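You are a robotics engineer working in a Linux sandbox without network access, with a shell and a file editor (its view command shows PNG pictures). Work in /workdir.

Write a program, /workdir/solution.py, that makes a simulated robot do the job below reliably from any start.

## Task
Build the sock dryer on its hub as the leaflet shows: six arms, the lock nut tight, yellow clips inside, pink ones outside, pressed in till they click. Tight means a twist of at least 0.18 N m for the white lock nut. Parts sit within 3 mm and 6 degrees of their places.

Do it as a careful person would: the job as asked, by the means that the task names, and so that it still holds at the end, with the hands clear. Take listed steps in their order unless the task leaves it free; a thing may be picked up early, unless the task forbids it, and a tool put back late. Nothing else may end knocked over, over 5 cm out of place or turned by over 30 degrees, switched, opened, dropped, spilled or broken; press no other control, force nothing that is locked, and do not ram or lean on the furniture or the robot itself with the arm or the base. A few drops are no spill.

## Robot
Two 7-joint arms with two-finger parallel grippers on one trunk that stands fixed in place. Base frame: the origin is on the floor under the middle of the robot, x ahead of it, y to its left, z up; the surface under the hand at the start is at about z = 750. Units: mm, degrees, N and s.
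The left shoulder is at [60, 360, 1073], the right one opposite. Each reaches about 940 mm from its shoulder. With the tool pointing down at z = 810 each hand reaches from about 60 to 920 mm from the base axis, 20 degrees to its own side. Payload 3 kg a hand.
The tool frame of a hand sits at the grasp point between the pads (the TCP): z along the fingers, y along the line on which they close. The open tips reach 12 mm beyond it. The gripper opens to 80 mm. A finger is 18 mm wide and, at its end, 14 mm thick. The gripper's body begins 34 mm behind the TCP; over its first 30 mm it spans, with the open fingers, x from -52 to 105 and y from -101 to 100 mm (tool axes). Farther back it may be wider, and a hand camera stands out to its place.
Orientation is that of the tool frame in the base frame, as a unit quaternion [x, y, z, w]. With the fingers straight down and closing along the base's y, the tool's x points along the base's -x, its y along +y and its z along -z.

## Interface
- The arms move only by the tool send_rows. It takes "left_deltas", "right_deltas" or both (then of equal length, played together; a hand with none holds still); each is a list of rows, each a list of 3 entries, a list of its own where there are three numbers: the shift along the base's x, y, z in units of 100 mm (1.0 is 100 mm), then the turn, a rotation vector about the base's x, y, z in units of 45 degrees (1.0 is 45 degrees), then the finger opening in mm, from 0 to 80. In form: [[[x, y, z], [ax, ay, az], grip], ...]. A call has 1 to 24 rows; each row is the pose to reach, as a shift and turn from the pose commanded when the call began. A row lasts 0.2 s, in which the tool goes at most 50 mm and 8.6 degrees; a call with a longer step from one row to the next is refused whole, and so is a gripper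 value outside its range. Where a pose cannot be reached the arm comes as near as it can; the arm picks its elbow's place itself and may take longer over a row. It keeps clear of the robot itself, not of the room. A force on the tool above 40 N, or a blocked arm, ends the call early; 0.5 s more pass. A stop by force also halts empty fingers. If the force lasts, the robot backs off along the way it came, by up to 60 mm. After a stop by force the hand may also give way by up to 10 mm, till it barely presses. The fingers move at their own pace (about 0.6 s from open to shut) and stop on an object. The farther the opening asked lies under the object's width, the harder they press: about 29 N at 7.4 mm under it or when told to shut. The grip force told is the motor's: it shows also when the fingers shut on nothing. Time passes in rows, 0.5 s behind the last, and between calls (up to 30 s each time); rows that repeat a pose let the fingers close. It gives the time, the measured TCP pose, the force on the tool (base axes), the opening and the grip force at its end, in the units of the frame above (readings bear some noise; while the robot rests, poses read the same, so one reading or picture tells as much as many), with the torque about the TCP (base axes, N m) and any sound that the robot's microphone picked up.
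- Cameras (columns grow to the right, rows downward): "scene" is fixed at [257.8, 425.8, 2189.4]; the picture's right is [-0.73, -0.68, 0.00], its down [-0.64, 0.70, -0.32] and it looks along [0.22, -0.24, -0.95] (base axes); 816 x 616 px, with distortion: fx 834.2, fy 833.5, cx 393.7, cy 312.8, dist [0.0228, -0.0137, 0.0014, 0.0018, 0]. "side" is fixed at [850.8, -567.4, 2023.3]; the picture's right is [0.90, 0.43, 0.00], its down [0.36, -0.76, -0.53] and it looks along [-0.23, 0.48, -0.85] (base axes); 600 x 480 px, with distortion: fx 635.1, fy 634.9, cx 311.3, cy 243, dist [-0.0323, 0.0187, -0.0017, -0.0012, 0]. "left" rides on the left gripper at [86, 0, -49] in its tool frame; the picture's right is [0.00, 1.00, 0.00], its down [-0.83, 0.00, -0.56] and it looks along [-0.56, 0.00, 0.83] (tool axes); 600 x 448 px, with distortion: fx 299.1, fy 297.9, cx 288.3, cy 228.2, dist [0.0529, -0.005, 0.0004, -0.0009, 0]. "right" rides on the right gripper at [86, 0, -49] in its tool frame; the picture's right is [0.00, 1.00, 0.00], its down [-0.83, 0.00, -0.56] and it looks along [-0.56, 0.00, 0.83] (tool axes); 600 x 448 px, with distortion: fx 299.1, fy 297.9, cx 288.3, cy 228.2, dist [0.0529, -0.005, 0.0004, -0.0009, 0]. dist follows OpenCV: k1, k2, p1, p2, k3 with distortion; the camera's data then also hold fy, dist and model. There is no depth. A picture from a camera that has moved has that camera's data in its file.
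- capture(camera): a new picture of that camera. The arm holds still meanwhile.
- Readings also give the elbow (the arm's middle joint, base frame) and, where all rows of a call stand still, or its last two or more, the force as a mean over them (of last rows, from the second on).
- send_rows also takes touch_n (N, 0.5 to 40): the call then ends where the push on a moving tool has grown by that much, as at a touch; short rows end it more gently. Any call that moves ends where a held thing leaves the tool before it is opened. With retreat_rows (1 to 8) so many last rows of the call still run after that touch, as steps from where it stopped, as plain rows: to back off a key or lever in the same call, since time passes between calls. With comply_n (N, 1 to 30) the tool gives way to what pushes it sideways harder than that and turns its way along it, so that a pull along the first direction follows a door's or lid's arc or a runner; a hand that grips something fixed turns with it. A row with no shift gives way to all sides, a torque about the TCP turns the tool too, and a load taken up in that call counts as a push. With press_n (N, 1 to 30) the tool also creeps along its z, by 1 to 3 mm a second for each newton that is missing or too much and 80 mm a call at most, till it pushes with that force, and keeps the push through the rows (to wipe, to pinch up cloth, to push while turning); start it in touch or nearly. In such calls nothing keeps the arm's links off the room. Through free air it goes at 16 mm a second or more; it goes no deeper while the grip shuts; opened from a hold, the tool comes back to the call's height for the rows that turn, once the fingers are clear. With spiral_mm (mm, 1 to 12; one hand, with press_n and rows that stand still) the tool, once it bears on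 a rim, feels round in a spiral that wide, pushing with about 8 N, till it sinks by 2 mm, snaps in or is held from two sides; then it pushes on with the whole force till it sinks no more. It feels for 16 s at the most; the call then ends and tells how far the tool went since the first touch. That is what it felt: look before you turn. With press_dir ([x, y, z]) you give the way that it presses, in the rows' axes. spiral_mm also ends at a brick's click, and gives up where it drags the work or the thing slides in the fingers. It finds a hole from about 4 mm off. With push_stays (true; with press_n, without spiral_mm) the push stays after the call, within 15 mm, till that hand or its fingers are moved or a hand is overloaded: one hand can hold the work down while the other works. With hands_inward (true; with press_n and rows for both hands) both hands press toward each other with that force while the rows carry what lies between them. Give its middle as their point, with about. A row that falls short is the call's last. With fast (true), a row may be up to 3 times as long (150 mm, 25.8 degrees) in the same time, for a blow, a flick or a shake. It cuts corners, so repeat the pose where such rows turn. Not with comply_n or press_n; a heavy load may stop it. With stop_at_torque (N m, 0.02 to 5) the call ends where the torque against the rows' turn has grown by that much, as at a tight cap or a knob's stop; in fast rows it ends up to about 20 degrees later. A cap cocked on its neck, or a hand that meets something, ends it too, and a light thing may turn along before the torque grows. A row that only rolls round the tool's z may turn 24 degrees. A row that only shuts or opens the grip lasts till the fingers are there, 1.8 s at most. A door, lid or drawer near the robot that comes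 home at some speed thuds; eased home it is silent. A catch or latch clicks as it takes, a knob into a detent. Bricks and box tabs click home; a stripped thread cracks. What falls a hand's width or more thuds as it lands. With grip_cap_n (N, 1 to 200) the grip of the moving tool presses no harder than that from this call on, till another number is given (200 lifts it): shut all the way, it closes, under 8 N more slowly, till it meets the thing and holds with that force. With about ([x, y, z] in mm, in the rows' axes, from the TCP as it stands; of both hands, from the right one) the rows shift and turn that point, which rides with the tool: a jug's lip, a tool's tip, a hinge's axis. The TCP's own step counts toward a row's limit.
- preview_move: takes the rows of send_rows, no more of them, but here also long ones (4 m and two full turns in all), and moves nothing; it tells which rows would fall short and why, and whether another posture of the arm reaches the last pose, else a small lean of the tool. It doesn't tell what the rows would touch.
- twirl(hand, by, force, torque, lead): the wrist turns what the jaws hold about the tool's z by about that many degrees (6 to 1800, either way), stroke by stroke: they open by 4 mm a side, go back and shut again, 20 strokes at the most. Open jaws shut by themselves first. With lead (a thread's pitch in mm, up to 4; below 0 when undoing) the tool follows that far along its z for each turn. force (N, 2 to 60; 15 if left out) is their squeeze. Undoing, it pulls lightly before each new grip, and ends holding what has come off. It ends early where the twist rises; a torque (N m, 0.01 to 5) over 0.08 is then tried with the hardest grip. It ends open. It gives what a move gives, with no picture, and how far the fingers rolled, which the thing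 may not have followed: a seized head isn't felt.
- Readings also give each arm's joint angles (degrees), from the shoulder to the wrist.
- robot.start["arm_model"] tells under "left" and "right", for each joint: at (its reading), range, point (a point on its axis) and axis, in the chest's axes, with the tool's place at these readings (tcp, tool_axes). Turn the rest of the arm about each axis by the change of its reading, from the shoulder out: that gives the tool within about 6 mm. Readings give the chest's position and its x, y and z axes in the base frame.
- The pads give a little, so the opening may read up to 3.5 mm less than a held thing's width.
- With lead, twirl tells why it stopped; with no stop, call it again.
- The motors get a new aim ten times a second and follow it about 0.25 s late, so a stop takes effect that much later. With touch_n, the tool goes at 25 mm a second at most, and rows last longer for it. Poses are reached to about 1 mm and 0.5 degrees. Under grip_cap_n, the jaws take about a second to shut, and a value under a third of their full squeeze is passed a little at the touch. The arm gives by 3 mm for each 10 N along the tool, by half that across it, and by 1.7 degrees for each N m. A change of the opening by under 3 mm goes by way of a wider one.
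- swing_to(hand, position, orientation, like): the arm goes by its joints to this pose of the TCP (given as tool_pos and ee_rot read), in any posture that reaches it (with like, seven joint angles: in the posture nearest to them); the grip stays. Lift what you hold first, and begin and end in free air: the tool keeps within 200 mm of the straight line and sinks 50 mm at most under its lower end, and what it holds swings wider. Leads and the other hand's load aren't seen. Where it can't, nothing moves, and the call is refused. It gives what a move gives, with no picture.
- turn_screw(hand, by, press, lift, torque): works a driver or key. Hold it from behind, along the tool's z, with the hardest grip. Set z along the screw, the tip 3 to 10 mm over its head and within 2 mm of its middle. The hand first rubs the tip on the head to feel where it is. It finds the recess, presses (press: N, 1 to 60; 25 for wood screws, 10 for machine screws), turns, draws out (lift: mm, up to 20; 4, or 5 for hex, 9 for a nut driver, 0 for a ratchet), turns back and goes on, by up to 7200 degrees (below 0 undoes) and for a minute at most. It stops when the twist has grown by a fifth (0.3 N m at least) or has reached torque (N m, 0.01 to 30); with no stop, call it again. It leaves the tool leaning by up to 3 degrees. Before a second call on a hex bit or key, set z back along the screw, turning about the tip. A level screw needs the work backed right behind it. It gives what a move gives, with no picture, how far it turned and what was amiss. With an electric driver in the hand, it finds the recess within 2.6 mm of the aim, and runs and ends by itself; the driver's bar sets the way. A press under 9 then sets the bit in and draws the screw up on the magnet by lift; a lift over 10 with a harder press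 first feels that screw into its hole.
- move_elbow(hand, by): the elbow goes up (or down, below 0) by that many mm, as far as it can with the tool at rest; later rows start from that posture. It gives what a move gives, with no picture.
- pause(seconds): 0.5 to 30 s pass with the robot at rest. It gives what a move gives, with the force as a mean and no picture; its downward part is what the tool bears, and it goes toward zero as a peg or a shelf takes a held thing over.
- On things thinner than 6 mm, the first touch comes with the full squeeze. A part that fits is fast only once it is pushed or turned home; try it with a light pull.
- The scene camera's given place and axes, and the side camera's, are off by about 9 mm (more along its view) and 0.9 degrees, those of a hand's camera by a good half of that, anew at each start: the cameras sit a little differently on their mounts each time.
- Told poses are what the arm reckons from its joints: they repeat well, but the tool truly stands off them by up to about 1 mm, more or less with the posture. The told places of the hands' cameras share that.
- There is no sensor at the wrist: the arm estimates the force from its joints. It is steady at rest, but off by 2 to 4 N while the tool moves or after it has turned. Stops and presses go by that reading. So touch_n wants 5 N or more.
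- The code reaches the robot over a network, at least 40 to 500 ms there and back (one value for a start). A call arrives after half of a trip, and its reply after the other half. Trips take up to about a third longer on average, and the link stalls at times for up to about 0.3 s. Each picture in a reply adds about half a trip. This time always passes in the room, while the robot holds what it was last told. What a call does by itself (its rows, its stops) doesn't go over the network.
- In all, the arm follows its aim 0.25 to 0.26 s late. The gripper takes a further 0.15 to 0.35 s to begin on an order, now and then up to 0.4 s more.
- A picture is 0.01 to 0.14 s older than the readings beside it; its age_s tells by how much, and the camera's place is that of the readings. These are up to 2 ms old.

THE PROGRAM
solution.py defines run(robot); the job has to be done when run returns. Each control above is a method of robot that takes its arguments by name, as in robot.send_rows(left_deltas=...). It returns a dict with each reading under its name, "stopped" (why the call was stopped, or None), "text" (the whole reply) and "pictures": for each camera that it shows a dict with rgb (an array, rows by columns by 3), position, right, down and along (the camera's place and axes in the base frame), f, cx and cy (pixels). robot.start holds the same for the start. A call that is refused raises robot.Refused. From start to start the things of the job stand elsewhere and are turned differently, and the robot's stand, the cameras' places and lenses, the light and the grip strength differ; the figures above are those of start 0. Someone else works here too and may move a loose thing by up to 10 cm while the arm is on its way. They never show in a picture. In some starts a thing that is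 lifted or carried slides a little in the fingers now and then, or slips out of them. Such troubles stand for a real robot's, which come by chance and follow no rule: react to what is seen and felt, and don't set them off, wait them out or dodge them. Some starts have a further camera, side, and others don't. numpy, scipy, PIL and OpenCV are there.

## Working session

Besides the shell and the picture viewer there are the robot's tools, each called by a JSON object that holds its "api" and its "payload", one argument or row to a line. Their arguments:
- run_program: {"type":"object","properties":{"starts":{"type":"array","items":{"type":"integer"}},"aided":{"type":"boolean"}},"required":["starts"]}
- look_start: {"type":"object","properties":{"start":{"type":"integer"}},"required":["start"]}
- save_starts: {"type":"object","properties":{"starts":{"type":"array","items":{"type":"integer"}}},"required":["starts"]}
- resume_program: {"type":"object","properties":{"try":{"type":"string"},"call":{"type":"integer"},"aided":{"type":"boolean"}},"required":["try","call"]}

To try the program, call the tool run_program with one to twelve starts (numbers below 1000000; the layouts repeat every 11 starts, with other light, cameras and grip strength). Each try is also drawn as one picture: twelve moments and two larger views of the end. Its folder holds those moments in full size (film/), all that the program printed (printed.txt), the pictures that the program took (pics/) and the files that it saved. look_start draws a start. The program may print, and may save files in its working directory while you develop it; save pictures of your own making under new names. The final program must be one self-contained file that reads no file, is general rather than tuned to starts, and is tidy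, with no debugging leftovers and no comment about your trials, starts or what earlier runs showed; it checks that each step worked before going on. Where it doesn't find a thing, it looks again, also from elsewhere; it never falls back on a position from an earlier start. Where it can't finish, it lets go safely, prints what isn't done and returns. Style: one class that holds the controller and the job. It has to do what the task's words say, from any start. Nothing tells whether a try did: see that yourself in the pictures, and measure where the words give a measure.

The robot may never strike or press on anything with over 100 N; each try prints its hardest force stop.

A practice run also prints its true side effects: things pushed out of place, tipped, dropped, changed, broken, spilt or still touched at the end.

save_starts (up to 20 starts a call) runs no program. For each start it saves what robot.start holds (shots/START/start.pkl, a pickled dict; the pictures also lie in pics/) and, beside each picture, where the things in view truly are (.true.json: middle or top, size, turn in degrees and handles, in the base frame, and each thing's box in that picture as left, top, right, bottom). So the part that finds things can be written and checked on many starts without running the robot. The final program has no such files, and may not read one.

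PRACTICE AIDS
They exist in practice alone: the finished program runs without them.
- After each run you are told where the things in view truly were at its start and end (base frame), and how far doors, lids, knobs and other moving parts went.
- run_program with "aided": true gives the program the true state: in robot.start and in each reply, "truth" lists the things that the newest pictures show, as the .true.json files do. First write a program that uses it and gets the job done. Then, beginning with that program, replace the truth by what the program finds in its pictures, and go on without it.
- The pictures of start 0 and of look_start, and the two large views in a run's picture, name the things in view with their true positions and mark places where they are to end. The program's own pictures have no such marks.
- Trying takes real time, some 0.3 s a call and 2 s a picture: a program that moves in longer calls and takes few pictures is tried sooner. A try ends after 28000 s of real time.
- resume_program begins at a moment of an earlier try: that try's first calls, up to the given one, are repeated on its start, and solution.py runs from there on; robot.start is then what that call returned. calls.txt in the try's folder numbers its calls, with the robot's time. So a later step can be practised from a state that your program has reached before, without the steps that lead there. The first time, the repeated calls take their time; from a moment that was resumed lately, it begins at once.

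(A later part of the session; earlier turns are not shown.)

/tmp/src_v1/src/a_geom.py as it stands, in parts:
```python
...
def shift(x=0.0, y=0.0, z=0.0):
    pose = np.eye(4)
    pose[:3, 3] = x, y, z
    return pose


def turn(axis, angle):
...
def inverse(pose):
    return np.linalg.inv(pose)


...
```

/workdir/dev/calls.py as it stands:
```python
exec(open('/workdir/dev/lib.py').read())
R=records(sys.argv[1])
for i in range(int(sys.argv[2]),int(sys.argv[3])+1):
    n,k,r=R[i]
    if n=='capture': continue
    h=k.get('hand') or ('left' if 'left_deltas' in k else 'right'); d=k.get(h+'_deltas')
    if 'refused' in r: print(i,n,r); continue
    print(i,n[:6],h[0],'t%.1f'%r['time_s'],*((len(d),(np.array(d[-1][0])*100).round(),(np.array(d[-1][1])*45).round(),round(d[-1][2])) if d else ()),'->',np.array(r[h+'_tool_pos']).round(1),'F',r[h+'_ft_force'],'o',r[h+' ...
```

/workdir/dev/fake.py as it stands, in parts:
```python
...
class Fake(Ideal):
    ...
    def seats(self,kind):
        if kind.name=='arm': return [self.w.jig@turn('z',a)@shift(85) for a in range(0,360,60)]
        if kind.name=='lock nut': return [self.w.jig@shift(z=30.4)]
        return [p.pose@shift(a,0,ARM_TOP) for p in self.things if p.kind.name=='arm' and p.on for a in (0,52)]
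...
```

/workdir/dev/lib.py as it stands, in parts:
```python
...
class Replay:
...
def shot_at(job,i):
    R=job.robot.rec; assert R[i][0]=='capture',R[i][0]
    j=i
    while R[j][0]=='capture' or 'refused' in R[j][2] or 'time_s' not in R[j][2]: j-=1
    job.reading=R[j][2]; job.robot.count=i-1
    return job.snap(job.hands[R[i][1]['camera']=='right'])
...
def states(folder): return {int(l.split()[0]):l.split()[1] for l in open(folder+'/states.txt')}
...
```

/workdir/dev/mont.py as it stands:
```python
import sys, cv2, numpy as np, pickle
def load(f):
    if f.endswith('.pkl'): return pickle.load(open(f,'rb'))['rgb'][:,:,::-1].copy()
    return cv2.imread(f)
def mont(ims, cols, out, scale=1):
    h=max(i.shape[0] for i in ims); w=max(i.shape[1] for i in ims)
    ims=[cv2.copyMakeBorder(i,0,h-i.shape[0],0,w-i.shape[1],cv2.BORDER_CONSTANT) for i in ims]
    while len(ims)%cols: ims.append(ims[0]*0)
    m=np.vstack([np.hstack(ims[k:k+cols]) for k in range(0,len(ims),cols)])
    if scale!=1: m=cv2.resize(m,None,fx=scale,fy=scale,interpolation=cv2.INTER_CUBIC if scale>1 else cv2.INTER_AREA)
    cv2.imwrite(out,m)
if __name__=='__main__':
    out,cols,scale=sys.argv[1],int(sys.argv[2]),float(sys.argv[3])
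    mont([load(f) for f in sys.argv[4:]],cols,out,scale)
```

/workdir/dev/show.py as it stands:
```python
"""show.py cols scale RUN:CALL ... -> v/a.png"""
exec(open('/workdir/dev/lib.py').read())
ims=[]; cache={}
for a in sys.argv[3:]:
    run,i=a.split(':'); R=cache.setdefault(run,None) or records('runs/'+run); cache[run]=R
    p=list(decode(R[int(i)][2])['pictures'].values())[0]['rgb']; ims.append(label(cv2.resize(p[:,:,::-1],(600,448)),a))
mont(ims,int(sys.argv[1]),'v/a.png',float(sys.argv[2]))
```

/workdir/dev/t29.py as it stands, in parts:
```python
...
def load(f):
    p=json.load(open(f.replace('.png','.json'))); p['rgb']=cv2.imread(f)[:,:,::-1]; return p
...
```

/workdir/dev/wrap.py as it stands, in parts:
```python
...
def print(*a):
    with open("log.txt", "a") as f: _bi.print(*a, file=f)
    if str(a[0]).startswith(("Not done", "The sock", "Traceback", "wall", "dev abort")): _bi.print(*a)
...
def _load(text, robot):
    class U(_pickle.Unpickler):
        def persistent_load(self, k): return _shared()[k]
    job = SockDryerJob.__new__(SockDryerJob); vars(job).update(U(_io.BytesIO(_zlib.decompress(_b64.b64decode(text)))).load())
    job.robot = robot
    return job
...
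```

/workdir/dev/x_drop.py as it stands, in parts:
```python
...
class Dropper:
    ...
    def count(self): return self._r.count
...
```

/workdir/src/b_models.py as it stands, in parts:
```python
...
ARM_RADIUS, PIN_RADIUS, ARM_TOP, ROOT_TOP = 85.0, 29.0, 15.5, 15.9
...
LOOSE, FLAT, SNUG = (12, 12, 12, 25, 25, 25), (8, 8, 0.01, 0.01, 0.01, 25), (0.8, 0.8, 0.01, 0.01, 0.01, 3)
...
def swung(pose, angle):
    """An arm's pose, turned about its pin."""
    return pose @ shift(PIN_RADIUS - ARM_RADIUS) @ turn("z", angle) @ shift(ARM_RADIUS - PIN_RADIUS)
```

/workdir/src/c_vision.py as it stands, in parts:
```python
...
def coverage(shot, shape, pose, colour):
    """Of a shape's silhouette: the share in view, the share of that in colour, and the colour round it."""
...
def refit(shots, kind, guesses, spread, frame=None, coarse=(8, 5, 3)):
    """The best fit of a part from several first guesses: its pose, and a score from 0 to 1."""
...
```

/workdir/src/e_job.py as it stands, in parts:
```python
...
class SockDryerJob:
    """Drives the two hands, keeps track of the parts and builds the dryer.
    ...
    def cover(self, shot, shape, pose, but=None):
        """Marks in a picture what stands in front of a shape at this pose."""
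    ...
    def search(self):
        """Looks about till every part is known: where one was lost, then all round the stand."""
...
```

View /workdir/v/a.png

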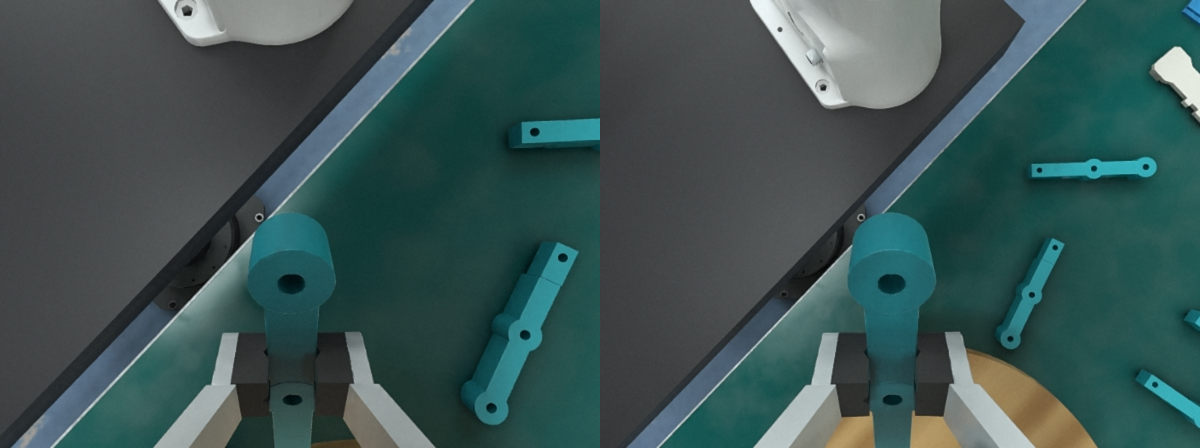

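```bash
cd /workdir && sed -n '107,150p' runs/042_start92/log.txt | cut -c1-170; python3 dev/show.py 3 0.9 042_start92:46 042_start92:48 042_start92:52 042_start92:84 042_start92:141 042_start92:176
```

```text
[141 308s]   hub [-0.05  0.1   0.11] score 0.71 view 0.52
[141 308s]   yaw -0.58
[141 308s]   seen arm [ 0.14 -0.37 -0.   -0.68] score 0.76 view 0.93 col 0.95
[141 308s]   seen arm [ 2.46 -1.61  0.01 -0.71] score 0.68 view 0.95 col 0.98
[141 308s]   seen arm [ 0.24 -0.59 -0.   -0.9 ] score 0.66 view 0.95 col 0.93
[141 308s]   seen arm [ 0.2  -0.38 -0.   -0.7 ] score 0.7 view 0.94 col 0.91
[141 308s]   seen arm [-0.14  0.07  0.01 -0.32] score 0.68 view 1.0 col 0.93
[141 308s]   seen arm [-0.29 -0.66 -0.   -0.4 ] score 0.7 view 0.94 col 0.93
[141 308s] PICK lock nut right [ 885. -253.  750.   -0.   -0.   -3.] site (0, 0, 15) [-0.7  0.7  0. ] lean 24 twist 0 cost 47
[144 324s]   hover [-0.07  0.04  0.03  0.    0.   -0.  ] d 142.29 known True
[145 328s]   grip 35.3 22.2 [ 0.1 -0.3  0.3] [ 0.49  0.09 -0.34 -0.03 -0.28  0.09]
[146 329s]   to REST [610. 154.] cost 128
[148 334s]   load [-0.13  0.06  0.07 -0.05  0.84  0.02] score 0.76 merit 0.51 0.51
[150 336s]   load [ 0.07  0.04 -0.01  0.14 -0.07 -0.06] score 0.77 merit 0.52 0.52
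[151 338s]   insert [-0.01  1.11  0.2 ] F [-2.3  1.8  2.4] 
[153 342s] PICK lock nut right [610. 154. 828.   0.   0.  30.] site (0, 0, 15) [0.7 0.7 0. ] lean 0 twist 0 cost 21
[155 346s]   hover [ 0.13 -1.1   0.    0.    0.   -0.  ] d 143.36 known True
[156 350s]   grip 35.2 21.4 [-2.4 -0.9  0.9] [-1.1   0.02 -0.74 -0.13 -0.1  -0.01]
[157 352s]   to seat [670.  50.] cost 21
[159 353s]   load [ 0.89  0.11 -0.27  0.22 -0.84 -0.  ] score 0.65 merit 0.3 0.3
[159 353s]   hub [-0.16 -0.22 -0.62] score 0.74 view 0.41
[161 355s]   load [-0.74  0.11  1.21  0.07  1.3   0.  ] score 0.77 merit 0.25 0.41
[161 355s]   hub [-0.06 -0.33 -0.72] score 0.71 view 0.27
    [162] send_rows: stopped in row 14 (right hand): the force on the tool changed by as much as was asked | 
[162 359s]   insert [-0.42 -0.28 -1.27] F [ 0.7  2.2 -4.1] 
    [163] twirl:  | fingers rolled: 720.0 | strokes: 5
[163 403s]   twirl [670.7   49.5  873.04] 54.2 [-3.2  2.8 -2.8] [38.9 46.8 -6.9 78.   6.5 56.1 46.2] 
[164 403s]   nut [ 0.51 -0.54 25.6  -0.07 -0.41 -0.  ] score 0.71
    [165] send_rows: stopped in row 15 (right hand): the force on the tool changed by as much as was asked | right hand out of reach, approached as far as the arm can: ro
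    [166] twirl:  | fingers rolled: 720.0 | strokes: 6
[166 473s]   twirl [669.9   49.5  868.04] 54.1 [ 3.2 -0.9  0.9] [ 30.6  46.7   4.1  78.7  -2.4  54.8 -34.2] 
[167 473s]   nut [ 0.4   0.31 20.7  -0.03 -0.03 -0.  ] score 0.77
    [169] twirl:  | fingers rolled: 720.0 | strokes: 5
[169 524s]   twirl [670.5   49.5  861.04] 54.1 [-1.7  1.6  1.3] [36.3 47.1 -3.3 79.1  3.3 53.6 47.8] 
[170 524s]   nut [ 0.61 -0.48 15.29 -0.45 -0.53  0.  ] score 0.74
    [171] send_rows: stopped in row 15 (right hand): the force on the tool changed by as much as was asked | right hand out of reach, approached as far as the arm can: ro
    [172] twirl: the twist at the wrist rose to the torque asked for | fingers rolled: 172.0 | strokes: 5
[172 574s]   twirl [669.2   49.3  861.44] 54.4 [-1.  -2.6 -1.6] [ 44.1  47.6 -13.7  79.6  12.7  53.8 -23.9] 
[173 574s]   nut [ 0.28  0.42 15.83  0.05  0.8  -0.  ] score 0.68
[176 579s]   hub [0.08 0.29 0.43] score 0.8 view 0.27
[176 579s]   yaw 1.07
[176 579s]   seen arm [-0.2   0.74 -0.    1.12] score 0.71 view 0.84 col 0.9
[176 579s]   seen arm [ 2.51 -3.38  0.01 -3.34] score 0.46 view 0.85 col 0.91
[176 579s]   seen arm [ 0.25  0.93 -0.    1.04] score 0.73 view 0.84 col 0.9
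```

View /workdir/v/a.png

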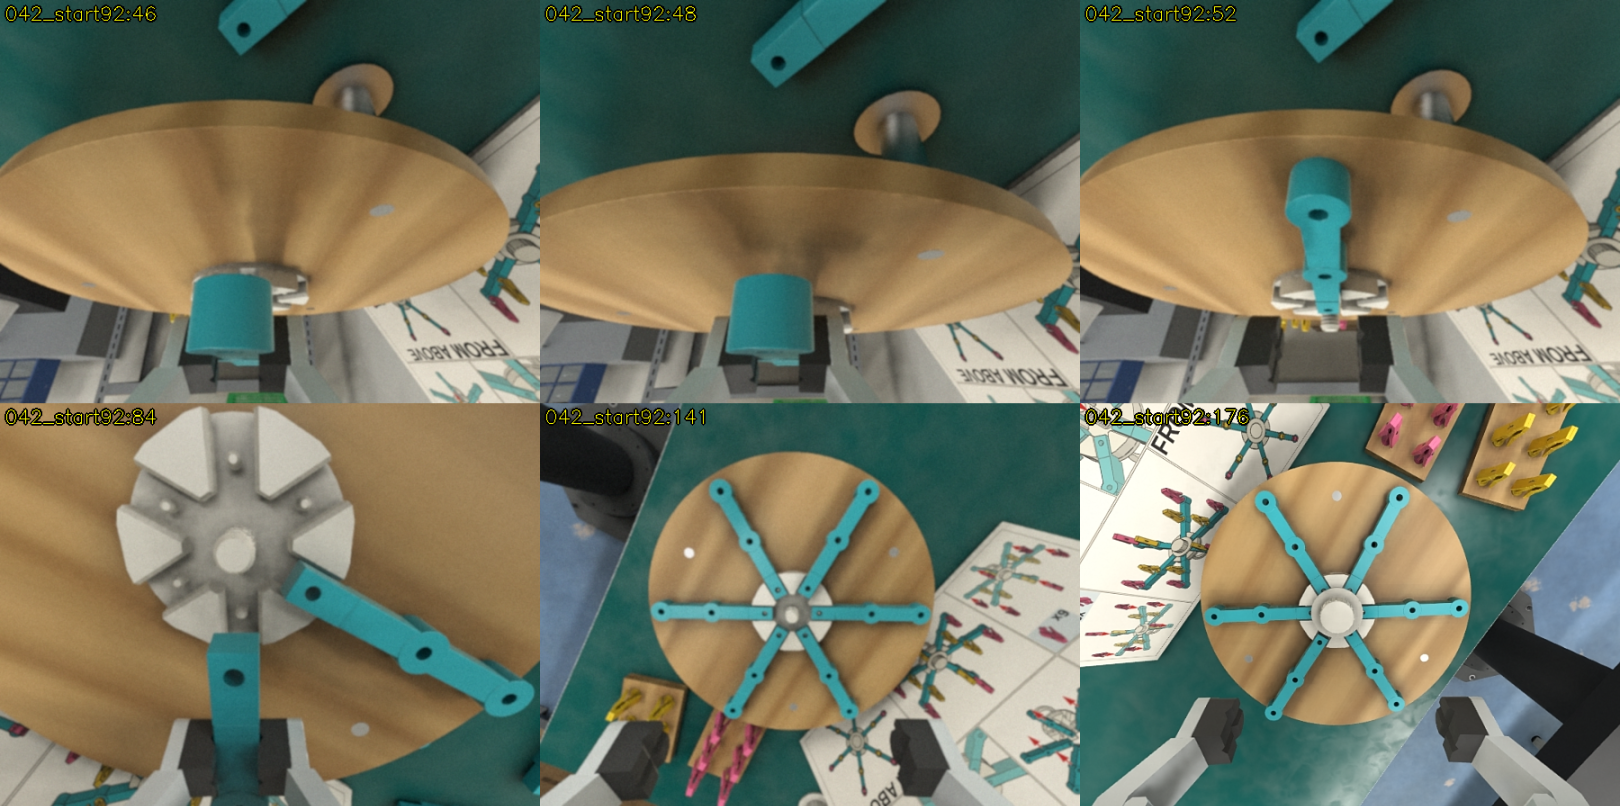

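```bash
cd /workdir && nproc && grep -n "^def refit" -A14 src/c_vision.py && sed -n 314,464p src/e_job.py | grep -v '#DEV'; cat > dev/t42.py <<'E'
import re,glob,numpy as np
rows=[]
for run in sorted(glob.glob('runs/0[1-4]*_start*')):
    try: L=open(run+'/log.txt').read().split('\n')
    except: continue
    site=None
    for l in L:
        if m:=re.search(r'(PICK|HAND OVER) (\S+).* site \(([-\d.]+),',l): kind,site=m.group(2),float(m.group(3))
        if m:=re.search(r'\[(\d+) .*  insert \[(.*?)\]',l): ins=(int(m.group(1)),[float(x) for x in m.group(2).split()])
        if (m:=re.search(r'\[(\d+) .*  seen arm \[(.*?)\] score ([\d.]+)',l)) and site is not None and kind=='arm' and ins and int(m.group(1))-ins[0]<6:
            rows.append((run,int(m.group(1)),site,ins[1][2],float(m.group(2).split()[0]),float(m.group(3)))); ins=None
import pickle; pickle.dump(rows,open('dev/arms.pk','wb'))
for s in (-24,26):
    r=[x for x in rows if x[2]==s]; print(s,len(r),np.percentile([x[3] for x in r],[0,1,10,50,90,99,100]).round(2),np.percentile([x[5] for x in r],[0,1,10,50]).round(2))
    for x in r:
        if x[3]>1.4 or x[5]<0.55 or abs(x[4])>1.3: print('  ',x)
E
python3 dev/t42.py
```

```text
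2
331:def refit(shots, kind, guesses, spread, frame=None, coarse=(8, 5, 3)):
332-    """The best fit of a part from several first guesses: its pose, and a score from 0 to 1."""
333-    best = guesses[0], 0.0
334-    for guess in guesses:
335-        about = shift(*apply(guess, kind.middle)) if frame is None else frame
336-        pose, agreement = fit(shots, kind.shape, guess, about, spread, kind.colour, coarse, (2, 2))
337-        in_view, coloured, _ = np.transpose([coverage(shot, kind.shape, pose, kind.colour) for shot in shots])
338-        score = agreement * np.average(coloured, weights=in_view + 1e-6)
339-        if score > best[1]:
340-            best = pose, score
341-    return best
342-
343-
344-def guess_lies(shots, evidence, kind, point, count=16):
345-    """The poses near a point that best suit each picture's evidence for a part, all turned differently."""
    def loose(self, kind=None):
        return [part for part in self.parts
                if part.seat is None and part.hold is None and (kind is None or part.kind is kind)]

    def missing(self, kind):
        return kind.count - sum(part.kind is kind for part in self.parts)

    def add(self, kind, pose, seen_from, astray=False):
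        """Lists a part. One that turns up after the survey is doubted till it has been examined."""
        self.parts.append(SimpleNamespace(kind=kind, pose=pose, seat=None, hold=None, seen_from=seen_from,
                                          astray=astray, doubted=self.surveyed and not astray))

    def forget(self, part, *places):
        """Takes a part off the list and notes where to look for it."""
        self.parts = [other for other in self.parts if other is not part]
        if part.seat:
            part.seat.part = None
        self.leads += [np.r_[place[:2], self.floor(place)] for place in (*places, apply(part.pose, part.kind.middle))]

    def floor(self, point):
        on_stand = np.linalg.norm(point[:2] - self.jig[:2, 3]) < JIG_RADIUS and point[2] > self.jig[2, 3] - 5
        return TABLE_Z + JIG_HEIGHT * on_stand

    def cover(self, shot, shape, pose, but=None):
        """Marks in a picture what stands in front of a shape at this pose."""
        eye, points = shot.pose[:3, 3], apply(pose, shape.cloud)
        shot.hidden = shot.fingers | (shot.stand if points[:, 2].mean() < self.jig[2, 3] else 0)
        things = [(part.kind.shape, part.pose) for part in self.parts if part is not but]
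        for other, place in things + ([] if shape is HUB else [(HUB, self.hub)]):
            if np.linalg.norm(np.cross(place[:3, 3] - eye, unit(points - eye)), axis=1).min() < 70:
                local = apply(inverse(place), eye), apply(inverse(place), points)
                depths = [entry(faces, *local) for faces in other.planes]
                front = [corners for corners, depth in zip(other.solids, depths)
                         if (depth < 0.99).sum() > 0.5 * np.isfinite(depth).sum()]
                if front:
                    shot.hidden = shot.hidden | silhouette(shot, SimpleNamespace(solids=front), place, 2)

    def notice(self, shot, target=None):
        """Brings the list of loose parts in line with a picture; the target has to pass a stricter check."""
        eye = shot.pose[:3, 3]
        for part in sorted(self.loose(), key=lambda part: np.linalg.norm(part.pose[:3, 3] - eye)):
            kind, middle = part.kind, apply(part.pose, part.kind.middle)
            distance = np.linalg.norm(middle - eye)
            grazing = angle_between(eye - middle, (0, 0, 1)) > 70 and part is not target
            if distance > SIGHT or grazing or angle_between(middle - eye, shot.pose[:3, 2]) > 50:
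                continue
            self.cover(shot, kind.shape, part.pose, part)
            in_view, coloured, _ = coverage(shot, kind.shape, part.pose, kind.colour)
            nearer = part is target or distance < 1.15 * part.seen_from
            if in_view < 0.6 or (coloured > 0.75 and not nearer):
                continue
            guesses = [part.pose] if part.astray else [part.pose @ turn("z", yaw) for yaw in kind.yaws]
            pose, score = max(refit([shot], kind, guesses, FLAT), refit([shot], kind, [part.pose], FLAT, coarse=()),
                              key=lambda found: found[1])
            strict = part is target and not (part.astray and coloured > 0.85)
            if score > 0.5:
                part.pose, part.seen_from = pose, distance
            elif strict or coloured < 0.4 or (nearer and score < 0.35 and not part.astray):
                self.forget(part)
        for kind in KINDS.values():
            if self.missing(kind):
                self.discover(shot, kind)

    def unexplained(self, shot, kind, but=None):
        """The pixels in a kind's colour that no known thing accounts for."""
        known = shot.fingers | (shot.leaflet > shot.stand)
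        if kind.colour == "white":
            known |= silhouette(shot, HUB, self.hub, 3)
        for part in self.parts:
            if part.kind is kind and part is not but:
                known |= silhouette(shot, kind.shape, part.pose, 3)
        return (shot.masks[kind.colour] > known).astype(np.uint8)

    def discover(self, shot, kind):
        """Adds the parts of a kind that the picture shows upright on the bench or in a rack."""
        unexplained = self.unexplained(shot, kind)

        def fresh(pose, share):
            middle = apply(pose, kind.middle)
            if (angle_between(shot.pose[:3, 3] - middle, (0, 0, 1)) > 62
                    or cv2.mean(unexplained, silhouette(shot, kind.shape, pose))[0] < 0.6 * share
                    or any(np.linalg.norm(apply(part.pose, part.kind.middle) - middle) < 14 for part in self.parts)):
                return False
            self.cover(shot, kind.shape, pose)
            return self.missing(kind) and coverage(shot, kind.shape, pose, kind.colour)[0] > share

        def accept(pose):
            if fresh(pose, 0.65):
                distance = np.linalg.norm(pose[:3, 3] - shot.pose[:3, 3])
                self.add(kind, pose, distance)
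                unexplained[silhouette(shot, kind.shape, pose, 1) > 0] = 0

        doubtful = []
        shot.hidden = shot.fingers | shot.stand | shot.leaflet
        for guesses in list(guess_poses(shot, kind, unexplained & (1 - shot.hidden))):
            if fresh(guesses[0], 0.5):
                pose, score = refit([shot], kind, guesses, FLAT)
                if score > 0.7:
                    accept(pose)
                elif score > 0.58:
                    doubtful.append((pose, score))
        for pose, _ in sorted(doubtful, key=lambda find: -find[1]):
            accept(pose)

    def sightings(self, shot, kind):
        """Places on the bench or the stand where an unexplained patch has the colour and size of a part."""
        mask = cv2.morphologyEx(self.unexplained(shot, kind), cv2.MORPH_OPEN, np.ones((4, 4), np.uint8))
        _, labels, stats, centres = cv2.connectedComponentsWithStats(mask)
        for label in 1 + np.argsort(-stats[1:, 4]):
            floor = TABLE_Z + JIG_HEIGHT * (shot.stand[labels == label].mean() > 0.5)
            point = ground(shot, [centres[label]], floor + 12)[0]
            distance = np.linalg.norm(point - shot.pose[:3, 3])
            if distance < SIGHT and 130 < stats[label, 4] * (distance / shot.focal[0]) ** 2 < 7000:
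                near, far = (cv2.dilate(np.uint8(labels == label), np.ones((size, size), np.uint8)) for size in (9, 21))
                if cv2.mean(shot.masks["mat"] + shot.masks["wood"], far - near)[0] > 0.35:
                    yield point

    def examine(self, kind, point, known=None):
        """Views a spot from three sides. Returns the pose of the part there, however it lies, or None."""
        shots, evidence = [], []
        while len(shots) < 3 and (shot := self.look(point, (190, 260), shots)):
            for seat in self.seats:
                if seat.kind is KINDS["arm"] and seat.part and np.linalg.norm(seat.part.pose[:3, 3] - point) < 90:
                    self.see_mounted(shot, seat)
            self.cover(shot, kind.shape, shift(*point) @ kind.lies[1] @ shift(*np.negative(kind.middle)), known)
            ruled_out = (shot.masks[kind.colour] + shot.hidden == 0).astype(np.float32)
            signs = cv2.dilate(self.unexplained(shot, kind, known) - ruled_out, np.ones((5, 5), np.uint8))
            evidence.append(cv2.GaussianBlur(signs, (0, 0), 3))
            shots.append(shot)
        if len(shots) < 2:
            return None

        def judge(guess):
            for each in shots:
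                self.cover(each, kind.shape, guess, known)
            fitted, merit = refit(shots, kind, [guess], LOOSE, coarse=(20, 12, 8, 4))
            points = apply(fitted, kind.shape.cloud)
            sunk = points[:, 2].min() < self.floor(np.r_[points.mean(0)[:2], points[:, 2].max()]) - 4
            return fitted, 0.0 if sunk else merit

        guesses = [*guess_lies(shots, evidence, kind, point)] + ([known.pose] if known else [])
        fits = []
        for _ in range(3):
            fits += [judge(guess) for guess in guesses]
            pose, score = max(fits, key=lambda found: found[1])
            guesses = look_alikes(kind, pose)
        return pose if score > 0.5 else None

-24 537 [-1.74 -0.89 -0.53 -0.23  0.11  0.89  1.66] [0.34 0.74 0.8  0.85]
   ('runs/013_start11', 96, -24.0, 1.66, -0.48, 0.88)
   ('runs/016_start46', 109, -24.0, -0.12, 1.31, 0.83)
   ('runs/016_start53', 118, -24.0, -0.44, 1.33, 0.56)
   ('runs/032_start1054', 71, -24.0, -0.46, 0.62, 0.34)
   ('runs/038_start1066', 108, -24.0, -0.62, 1.14, 0.36)
   ('runs/039_start90', 117, -24.0, 0.48, 1.72, 0.81)
26 66 [-1.54 -1.42 -0.4   0.06  0.52  1.87  2.16] [0.2  0.36 0.78 0.86]
   ('runs/022_start36', 118, 26.0, 1.26, 0.12, 0.52)
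   ('runs/038_start1101', 42, 26.0, 1.71, 0.2, 0.88)
   ('runs/039_start84', 57, 26.0, -1.54, 0.18, 0.2)
   ('runs/042_start92', 52, 26.0, 2.16, 0.06, 0.44)
```

```bash
cd /workdir && cat > dev/t43.py <<'E'
exec(open('/workdir/dev/lib.py').read())
import re
SockDryerJob.log=lambda *a:None
TILT=shift(62)@turn('y',4.4)@shift(-62)
rows=[]
for run in sorted(glob.glob('runs/03[289]_start*')+glob.glob('runs/042_start*'))[int(sys.argv[1])::2]:
    S=states(run); L=open(run+'/log.txt').read().split('\n')
    calls=[]
    for l in L:
        if 'twirl' in l: break
        if m:=re.search(r'\[(\d+) .*  seen arm',l): calls.append(int(m.group(1)))
    if not calls: continue
    rob=Replay(run)
    for c in sorted(set(calls)):
        if not any(k>=c for k in S): continue
        before=_load(S[max(k for k in S if k<c)],rob); job=_load(S[min(k for k in S if k>=c)],rob)
        shot=shot_at(job,c); mode='insp' if calls.count(c)==6 else 'own'
        for k,seat in enumerate(job.seats[:6]):
            if not seat.part or (mode=='own' and before.seats[k].part): continue
            part,kind=seat.part,seat.kind
            job.cover(shot,kind.shape,part.pose,part)
            guesses=[swung(job.hub@seat.local,a) for a in (0,-2,2)]+[part.pose]
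            fr=guesses[0]@shift(PIN_RADIUS-ARM_RADIUS)
            p,s=refit([shot],kind,guesses,SNUG,fr,coarse=())
            p2,s2=refit([shot],kind,[p@shift(x)@TILT for x in (-2,0,2)],SNUG,fr,coarse=())
            p3,s3=refit([shot],kind,[p@shift(x) for x in (-2,0,2)],SNUG,fr,coarse=())
            rows.append((run[5:],c,k,mode,s,s2,s3,(inverse(guesses[0])@p)[0,3],coverage(shot,kind.shape,p,kind.colour)[0]))
pickle.dump(rows,open('dev/tilt%s.pk'%sys.argv[1],'wb'))
E
python3 dev/t43.py 0 & python3 dev/t43.py 1; wait; python3 - <<'E'
import pickle,numpy as np
r=sum((pickle.load(open(f'/workdir/dev/tilt{i}.pk','rb')) for i in (0,1)),[])
for mode in ('own','insp'):
    q=[x for x in r if x[3]==mode]; print(mode,len(q),np.percentile([x[5]-x[4] for x in q],[0,10,50,90,99]).round(2),np.percentile([x[7] for x in q],[0,1,50,99,100]).round(2))
    for x in sorted(q,key=lambda x:x[4]-x[5])[:8]: print('  ',x[:3],np.round(x[4:],2))
E
```

```text
own 222 [-0.55 -0.45 -0.37 -0.31  0.06] [-1.33 -1.12 -0.18  0.97  1.89]
   ('042_start92', 52, 1) [0.44 0.77 0.47 0.06 0.93]
   ('032_start1054', 71, 3) [0.34 0.5  0.86 0.62 1.  ]
   ('038_start1066', 108, 3) [0.36 0.44 0.47 1.14 1.  ]
   ('039_start84', 57, 2) [0.2  0.2  0.19 0.18 0.75]
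   ('038_start1108', 141, 0) [0.77 0.52 0.77 0.8  1.  ]
   ('038_start1057', 42, 3) [ 0.88  0.62  0.89 -0.33  0.99]
   ('039_start80', 118, 1) [ 0.81  0.53  0.81 -0.14  1.  ]
   ('038_start1108', 97, 4) [ 0.9   0.62  0.9  -0.1   1.  ]
insp 222 [-0.18 -0.14 -0.1  -0.05 -0.01] [-0.73 -0.67 -0.1   0.69  3.12]
   ('039_start84', 108, 2) [0.16 0.19 0.18 0.89 0.95]
   ('042_start92', 141, 1) [0.73 0.73 0.73 3.12 1.  ]
   ('042_start97', 156, 2) [ 0.66  0.66  0.66 -0.06  0.94]
   ('042_start97', 156, 4) [ 0.66  0.65  0.66 -0.03  0.94]
   ('038_start1108', 143, 5) [ 0.67  0.64  0.67 -0.38  0.94]
   ('039_start83', 107, 1) [0.66 0.63 0.67 0.15 0.94]
   ('039_start89', 105, 4) [0.68 0.64 0.67 0.03 0.94]
   ('038_start1108', 143, 3) [ 0.77  0.74  0.77 -0.05  0.94]
```

```bash
cd /workdir && grep -n "\[14[0-9] \|\[15[0-9] \|\[16[0-9] \|\[17[0-9] \|\[18[0-9] \|\[26[0-9] \|\[27[0-9] \|\[28[0-9] " runs/042_start99/log.txt | grep -v "seen arm" | cut -c1-160; echo; grep -n "\[8[0-9][] ]" runs/042_start96/log.txt | cut -c1-160; python3 dev/calls.py runs/042_start96 84 90; grep "\[8[4-9][] ]\|\[9[0-5][] ]" runs/042_start94/log.txt | cut -c1-160; python3 dev/calls.py runs/042_start94 88 94
```

```text
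106:[140 303s]   hub [ 0.16 -0.68 -0.02] score 0.76 view 0.59
107:[140 303s]   yaw -0.81
114:[140 303s] PICK lock nut right [863. -96. 750.  -0.  -0.   8.] site (0, 0, 15) [0.3 1.  0. ] lean 24 twist 0 cost 50
115:[144 320s]   hover [0.01 0.15 0.01 0.   0.   0.  ] d 136.94 known True
116:[145 325s]   grip 35.3 22.8 [-0.2  0.1 -0.7] [ 0.16  0.08 -0.63  0.12  0.05  0.12]
117:[146 326s]   to REST [549. 100.] cost 131
118:[148 330s]   load [ 0.63  0.06  0.19 -0.11 -0.69 -0.05] score 0.69 merit 0.65 0.65
119:[150 332s]   load [-1.32 -0.02  1.27 -0.03  1.13 -0.01] score 0.75 merit 0.65 0.72
120:[151 335s]   insert [ 0.34  0.37 -0.67] F [-1.8  1.6 -3.3] 
121:[153 338s] PICK lock nut right [549. 100. 828.   0.   0.  30.] site (0, 0, 15) [0.5 0.9 0. ] lean 0 twist 0 cost 21
122:[156 346s]   hover [-0.64  0.29  0.    0.    0.   -0.  ] d 133.0 known True
123:[157 350s]   grip 35.0 23.0 [1.7 0.  0.4] [-0.28  0.2  -0.66  0.23 -0.11 -0.12]
124:[158 351s]   to seat [670. 100.] cost 21
125:[160 353s]   load [ 2.05  0.01 -2.88 -0.19 -4.62  0.01] score 0.62 merit 0.23 0.41
126:[160 353s]   hub [ 0.16 -0.37 -0.74] score 0.75 view 0.54
128:[160 353s]   to REST [549. 100.] cost 81
129:[162 358s]   load [-2.11 -0.05  3.65 -0.35  5.71 -0.03] score 0.78 merit 0.42 0.72
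130:[164 360s]   load [ 0.12  0.04 -0.03  0.   -0.24 -0.01] score 0.72 merit 0.56 0.56
131:[165 363s]   insert [ 0.32 -0.15  0.51] F [-0.1  1.8  3.7] 
132:[167 366s] PICK lock nut right [549. 100. 828.   0.   0.  30.] site (0, 0, 15) [0.5 0.9 0. ] lean 0 twist 0 cost 21
133:[169 368s]   hover [ 0.15  0.    0.    0.    0.   -0.  ] d 132.63 known True
134:[170 372s]   grip 35.0 22.9 [ 1.6 -2.4  0.9] [-0.17 -0.31 -0.26 -0.11  0.11  0.33]
135:[171 373s]   to seat [670. 100.] cost 21
136:[173 375s]   load [ 2.06 -0.03 -2.95  0.04 -4.73 -0.  ] score 0.61 merit 0.35 0.4
137:[173 375s]   hub [ 0.28 -0.39 -0.74] score 0.72 view 0.54
139:[173 375s]   to REST [549. 100.] cost 81
140:[175 380s]   load [-1.97 -0.03  3.48 -0.02  5.62  0.  ] score 0.77 merit 0.42 0.69
141:[177 382s]   load [ 1.84  0.11 -2.4  -0.05 -4.29 -0.  ] score 0.71 merit 0.55 0.69
142:[179 384s]   load [-0.18 -0.11  0.13 -0.1   0.29 -0.  ] score 0.62 merit 0.58 0.58
143:[180 386s]   insert [-0.15  0.31  2.9 ] F [-4.5  3.   0.9] 
144:[182 390s] PICK lock nut right [549. 100. 828.   0.   0.  30.] site (0, 0, 15) [0.5 0.9 0. ] lean 0 twist 0 cost 21
145:[184 391s]   hover [-1.22 -0.66  0.    0.    0.   -0.  ] d 134.41 known True
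146:[185 396s]   grip 35.1 23.0 [ 1.6 -1.6  3.2] [-0.6  -0.26  0.24  0.23 -0.11  0.22]
147:[186 397s]   to seat [670. 100.] cost 21
148:[188 399s]   load [ 2.02 -0.04 -3.11 -0.11 -3.65  0.  ] score 0.65 merit 0.31 0.45
149:[188 399s]   hub [ 0.23 -0.06 -0.74] score 0.73 view 0.54
151:[188 399s]   to REST [549. 100.] cost 81
209:[261 518s]   load [ 2.7  -0.12 -3.28 -0.19 -5.15  0.  ] score 0.62 merit 0.23 0.39
210:[261 518s]   hub [ 0.6  -0.19 -0.66] score 0.77 view 0.52
212:[261 518s]   to REST [549. 100.] cost 82
213:[263 524s]   load [-2.42  0.1   4.18 -0.08  6.27  0.01] score 0.8 merit 0.42 0.7
215:[263 524s]   to seat [670. 100.] cost 0
216:[265 526s]   load [ 1.67 -0.08 -2.31 -0.16 -3.74  0.  ] score 0.67 merit 0.33 0.37
217:[265 526s]   hub [ 0.05 -0.32 -0.73] score 0.73 view 0.55
218:[267 528s]   load [-1.39  0.06  2.39 -0.1   3.92  0.01] score 0.73 merit -0.01 0.12
219:[267 528s]   hub [ 0.09 -0.22 -0.55] score 0.82 view 0.21
220:[269 530s]   load [-0.04 -0.05  0.02 -0.1  -0.02  0.  ] score 0.67 merit 0.04 0.04
221:[269 530s]   hub [-0.11 -0.38 -0.53] score 0.78 view 0.26
223:[270 534s]   insert [ 0.81  0.39 -0.93] F [ 0.5 -0.3 -2.1] 
225:[271 588s]   twirl [668.7   99.4  876.16] 53.9 [-1.4 -1.4 -2. ] [38.7 51.7 -2.  68.6  0.  59.1 38.1] 
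226:[272 588s]   nut [ 0.59 -0.2  25.1  -0.46 -0.15  0.  ] score 0.68
228:[274 643s]   twirl [669.8   99.6  865.46] 54.1 [0.7 2.  0.7] [36.4 53.4  1.1 67.  -1.4 59.7 38.5] 
229:[275 643s]   nut [ 0.43 -0.44 20.4  -0.42  0.19 -0.  ] score 0.62
231:[277 697s]   twirl [669.9  100.   860.36] 53.6 [ 0.  -3.1 -1.3] [35.6 54.   2.  66.6 -1.4 59.6 38.5] 
232:[278 697s]   nut [ 0.81 -0.08 15.74 -0.38  0.03 -0.  ] score 0.68
234:[280 732s]   twirl [670.3   99.5  861.26] 55.1 [-0.1 -0.8  0.4] [ 22.   56.5  23.8  66.3 -22.8  61.5 -88.8] 
235:[281 732s]   nut [ 0.1   0.72 15.61 -0.13 -0.16  0.  ] score 0.68
236:[284 736s]   hub [-0.21  0.28  1.13] score 0.72 view 0.22
237:[284 736s]   yaw 0.94
244:[284 736s]   world [2.28 2.71 2.56 2.8  2.58 2.86] own [-0.24  0.14  0.28  0.84  0.66  0.66]
245:[284 736s] PICK yellow clip right [ 591. -179.  766.    0.    0.  161.] site (0, 0, 38) [0. 1. 0.] lean 12 twist 0 cost 19
246:[286 742s]   hover [-0.55 -0.61 -0.12 -0.21 -0.    1.01] d 139.14 known True
247:[287 746s]   grip 11.9 22.9 [ 0.2 -1.7 -0.9] [ 0.62 -0.39  0.69 -0.    0.12 -0.09]
248:[288 748s]   to seat [744.  60.] cost 22

65:[80 190s]   insert [ 0.59 -0.5  -0.23] F [-5.3  4.2  6.6] 
66:[83 194s]   seen arm [ 0.43 -0.92 -0.   -1.3 ] score 0.84 view 1.0 col 0.96
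67:[83 194s] PICK arm right [517. 187. 750.   0.  -0. -95.] site (-24, 0, 11.7) [0. 1. 0.] lean 0 twist 0 cost 9
68:[85 199s]   hover [-0.94 -0.61 -0.   -0.    0.   -0.03] d 108.25 known True
69:[86 203s]   grip 13.2 38.1 [-1.4  0.7  1.2] [ 0.03  0.23 -0.39 -0.08 -0.08 -0.23]
70:[87 205s]   to seat [ 719. -185.] cost 11
71:    [88] send_rows: stopped in row 11 (right hand): the force on the tool passed its limit at 40 N (the readings are from after the stop) | 
73:[89 211s]   to seat [794. -59.] cost 20
84 send_r r t199.1 15 [-252.  342.  -74.] [ 23.  11. -62.] 30 -> [519.1 211.3 805. ] F [-3.7, 3.0, 0.8] o 30.2 J [ 40  54  15  78 -16  50 -26] 
86 send_r r t203.3 9 [  0.   1. -40.] [-0. -0. -0.] 0 -> [519.4 211.5 764.9] F [-1.4, 0.7, 1.2] o 13.2 J [ 41  58  14  76 -16  48 -26] 
87 send_r r t205.1 5 [-0.  0. 40.] [0. 0. 0.] 0 -> [519.8 211.5 804.5] F [-0.9, 1.2, -0.5] o 13.2 J [ 40  54  15  78 -16  50 -26] 
88 send_r r t208.6 15 [ 199. -373.   78.] [ 0. -0.  4.] 0 -> [640.1   5.2 912.6] F [1.2, 5.1, 3.3] o 13.2 J [ 18  34  16  96 -11  50 -50] 
89 send_r r t210.6 5 [-71. 113. -18.] [-2.  1. -2.] 0 -> [568.2 118.4 893.2] F [0.2, 1.1, 1.2] o 13.0 J [ 30  39  17  90 -14  54 -36] 
90 send_r r t213.1 20 [ 203. -189.  -12.] [  0.   1. 122.] 0 -> [640.6  50.6 886.9] F [1.2, -2.0, -0.1] o 0.0 J [ 18  44  23  85 -18  57 -83] thud
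[84 214s]   grip 13.3 26.6 [-0.1 -0.4 -1. ] [-0.19  0.7  -0.13 -0.14  0.09 -0.4 ]
[85 216s]   to seat [643. -93.] cost 1
[87 220s]   load [-0.57  0.3   0.02 -0.02 -0.48  0.41] score 0.58 merit 0.57 0.57
[87 220s]   hub [ 0.12 -0.37  0.29] score 0.72 view 0.71
[89 222s]   load [-0.05 -0.01  0.05 -0.08  0.02  0.05] score 0.71 merit 0.71 0.71
[89 222s]   hub [ 0.03 -0.26  0.28] score 0.66 view 0.65
[90 226s]   insert [ 0.98 -0.67 -0.13] F [-0.1 -2.2  1.3] 
    [91] send_rows: stopped in row 2 (left hand): the force on the tool passed its limit at 40 N (the readings are from after the stop) | 
[93 229s]   seen arm [ 0.37 -1.23  0.   -0.99] score 0.83 view 1.0 col 0.95
[93 229s] PICK arm left [582. 310. 750.   0.   0. -20.] site (-24, 0, 11.7) [0. 1. 0.] lean 0 twist 0 cost 0
[95 234s]   hover [-0.91  0.6  -0.    0.   -0.    0.06] d 135.57 known True
88 send_r l t221.9 2 [  0.  -0. -21.] [1. 1. 0.] 0 -> [622.7 -80.9 862.6] F [0.8, 1.1, 1.2] o 13.3 J [ 29  44  12  85 -11  53  13] 
90 send_r l t226.1 12 [ -0.   0. -23.] [-0. -0.  0.] 0 -> [623.  -81.3 842.8] F [0.7, -1.1, 2.5] o 13.3 J [ 29  46  12  85 -11  50  14] 
91 send_r l t227.6 2 [0. 0. 0.] [ 0. -0. -0.] 26 -> [622.1 -80.9 840.3] F [-0.6, 0.1, -0.3] o 26.2 J [ 29  46  12  85 -11  51  13] 
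92 send_r l t229.2 4 [-0.  0. 36.] [ 0.  0. -0.] 26 -> [622.1 -80.7 876.7] F [-1.1, 0.3, -2.2] o 26.6 J [ 28  43  12  85 -10  54  13] 
94 send_r l t234.0 15 [-63. 399. -71.] [-0. -1. 10.] 30 -> [560.1 318.2 804.9] F [0.2, -0.7, 0.0] o 30.4 J [  1  22   4 136  -4  22 -13] 
```

```bash
cd /workdir && for r in 038_start1073 039_start84; do c=$(grep "row 2.*40 N" runs/$r/log.txt | head -1 | sed 's/.*\[\([0-9]*\)\].*/\1/'); python3 dev/calls.py runs/$r $((c-1)) $c; done; cat > dev/t44.py <<'E'
import re,glob,numpy as np
n=0
for run in sorted(glob.glob('runs/03[2-9]*_start*')+glob.glob('runs/04*_start*')):
    try: L=open(run+'/log.txt').read().split('\n')
    except: continue
    kind=None
    for l in L:
        if m:=re.search(r'(PICK|HAND OVER) (\S+)',l): kind=m.group(2)
        if m:=re.search(r'  to (\S+)',l): to=m.group(1)
        if (m:=re.search(r'\[(\d+) .*  load \[(.*?)\] (.*)',l)) and kind=='lock':
            v=np.array(m.group(2).split(),float); n+=1
            if np.abs(v).max()>2: print(run[5:],m.group(1),to,v[[0,2,4]],m.group(3))
print(n)
E
python3 dev/t44.py; python3 dev/show.py 3 0.9 042_start99:160 042_start99:162 042_start99:177 042_start99:267 042_start103:138 042_start103:140
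```

```text
78 send_r l t172.5 12 [  0.  -0. -23.] [0. 0. 0.] 0 -> [623.  -81.9 842.4] F [0.4, -1.1, 4.4] o 13.3 J [40 45 -2 85  2 49  5] 
79 send_r l t174.0 2 [0. 0. 1.] [-0. -0. -0.] 26 -> [621.6 -81.1 841.5] F [-0.1, 0.0, 1.0] o 26.3 J [40 45 -2 86  2 50  5] 
78 send_r l t167.7 12 [ -1.  -1. -23.] [-0.  0. -0.] 0 -> [473.6  78.  842.4] F [0.2, 1.9, 3.3] o 13.2 J [ 45  16 -10 137   6  27  58] 
79 send_r l t168.9 2 [0. 0. 1.] [ 0. -0.  0.] 26 -> [472.4  77.5 840.6] F [0.9, -0.8, -0.1] o 26.4 J [ 45  16 -10 137   6  27  58] 
039_start82 136 REST [-2.26  3.42  1.99] score 0.38 merit -0.04 0.04
039_start83 115 REST [ 2.7  -4.39 -5.88] score 0.74 merit 0.18 0.59
039_start83 117 REST [-3.41  4.52  5.24] score 0.84 merit 0.43 0.6
039_start85 133 REST [-1.64  0.34  3.21] score 0.68 merit 0.64 0.68
039_start88 141 REST [-0.49 -0.26  3.03] score 0.69 merit 0.62 0.69
042_start103 138 seat [ 1.3  -3.01 -3.44] score 0.71 merit 0.3 0.44
042_start93 120 REST [ 0.54 -1.29  0.6 ] score 0.44 merit 0.02 0.41
042_start93 122 REST [ 0.85  3.05 -7.24] score 0.43 merit 0.04 0.38
042_start99 160 seat [ 2.05 -2.88 -4.62] score 0.62 merit 0.23 0.41
042_start99 162 REST [-2.11  3.65  5.71] score 0.78 merit 0.42 0.72
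042_start99 173 seat [ 2.06 -2.95 -4.73] score 0.61 merit 0.35 0.4
042_start99 175 REST [-1.97  3.48  5.62] score 0.77 merit 0.42 0.69
042_start99 177 REST [ 1.84 -2.4  -4.29] score 0.71 merit 0.55 0.69
042_start99 188 seat [ 2.02 -3.11 -3.65] score 0.65 merit 0.31 0.45
042_start99 190 REST [-1.59  2.9   4.76] score 0.75 merit 0.42 0.67
042_start99 192 REST [ 2.64 -3.53 -5.63] score 0.72 merit 0.53 0.72
042_start99 203 seat [ 2.25 -3.08 -4.51] score 0.64 merit 0.37 0.42
042_start99 205 REST [-1.83  3.42  5.53] score 0.77 merit 0.45 0.7
042_start99 207 REST [ 2.84 -3.76 -6.06] score 0.71 merit 0.56 0.7
042_start99 218 seat [ 1.75 -2.82 -4.38] score 0.61 merit 0.23 0.4
042_start99 220 REST [-1.91  3.43  5.6 ] score 0.78 merit 0.4 0.68
042_start99 222 REST [ 1.19 -1.56 -3.09] score 0.7 merit 0.57 0.62
042_start99 224 REST [-1.54  2.07  1.62] score 0.73 merit 0.44 0.58
042_start99 233 seat [ 1.82 -3.24 -4.6 ] score 0.66 merit 0.35 0.46
042_start99 235 REST [-1.9   3.39  5.47] score 0.78 merit 0.43 0.69
042_start99 237 REST [ 2.66 -3.44 -5.48] score 0.71 merit 0.54 0.7
042_start99 248 seat [ 1.76 -3.18 -4.56] score 0.64 merit 0.36 0.44
042_start99 250 REST [-1.81  3.31  5.48] score 0.78 merit 0.46 0.7
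042_start99 252 REST [ 1.03 -1.39 -2.7 ] score 0.71 merit 0.53 0.66
042_start99 261 seat [ 2.7  -3.28 -5.15] score 0.62 merit 0.23 0.39
042_start99 263 REST [-2.42  4.18  6.27] score 0.8 merit 0.42 0.7
042_start99 265 seat [ 1.67 -2.31 -3.74] score 0.67 merit 0.33 0.37
042_start99 267 seat [-1.39  2.39  3.92] score 0.73 merit -0.01 0.12
143
```

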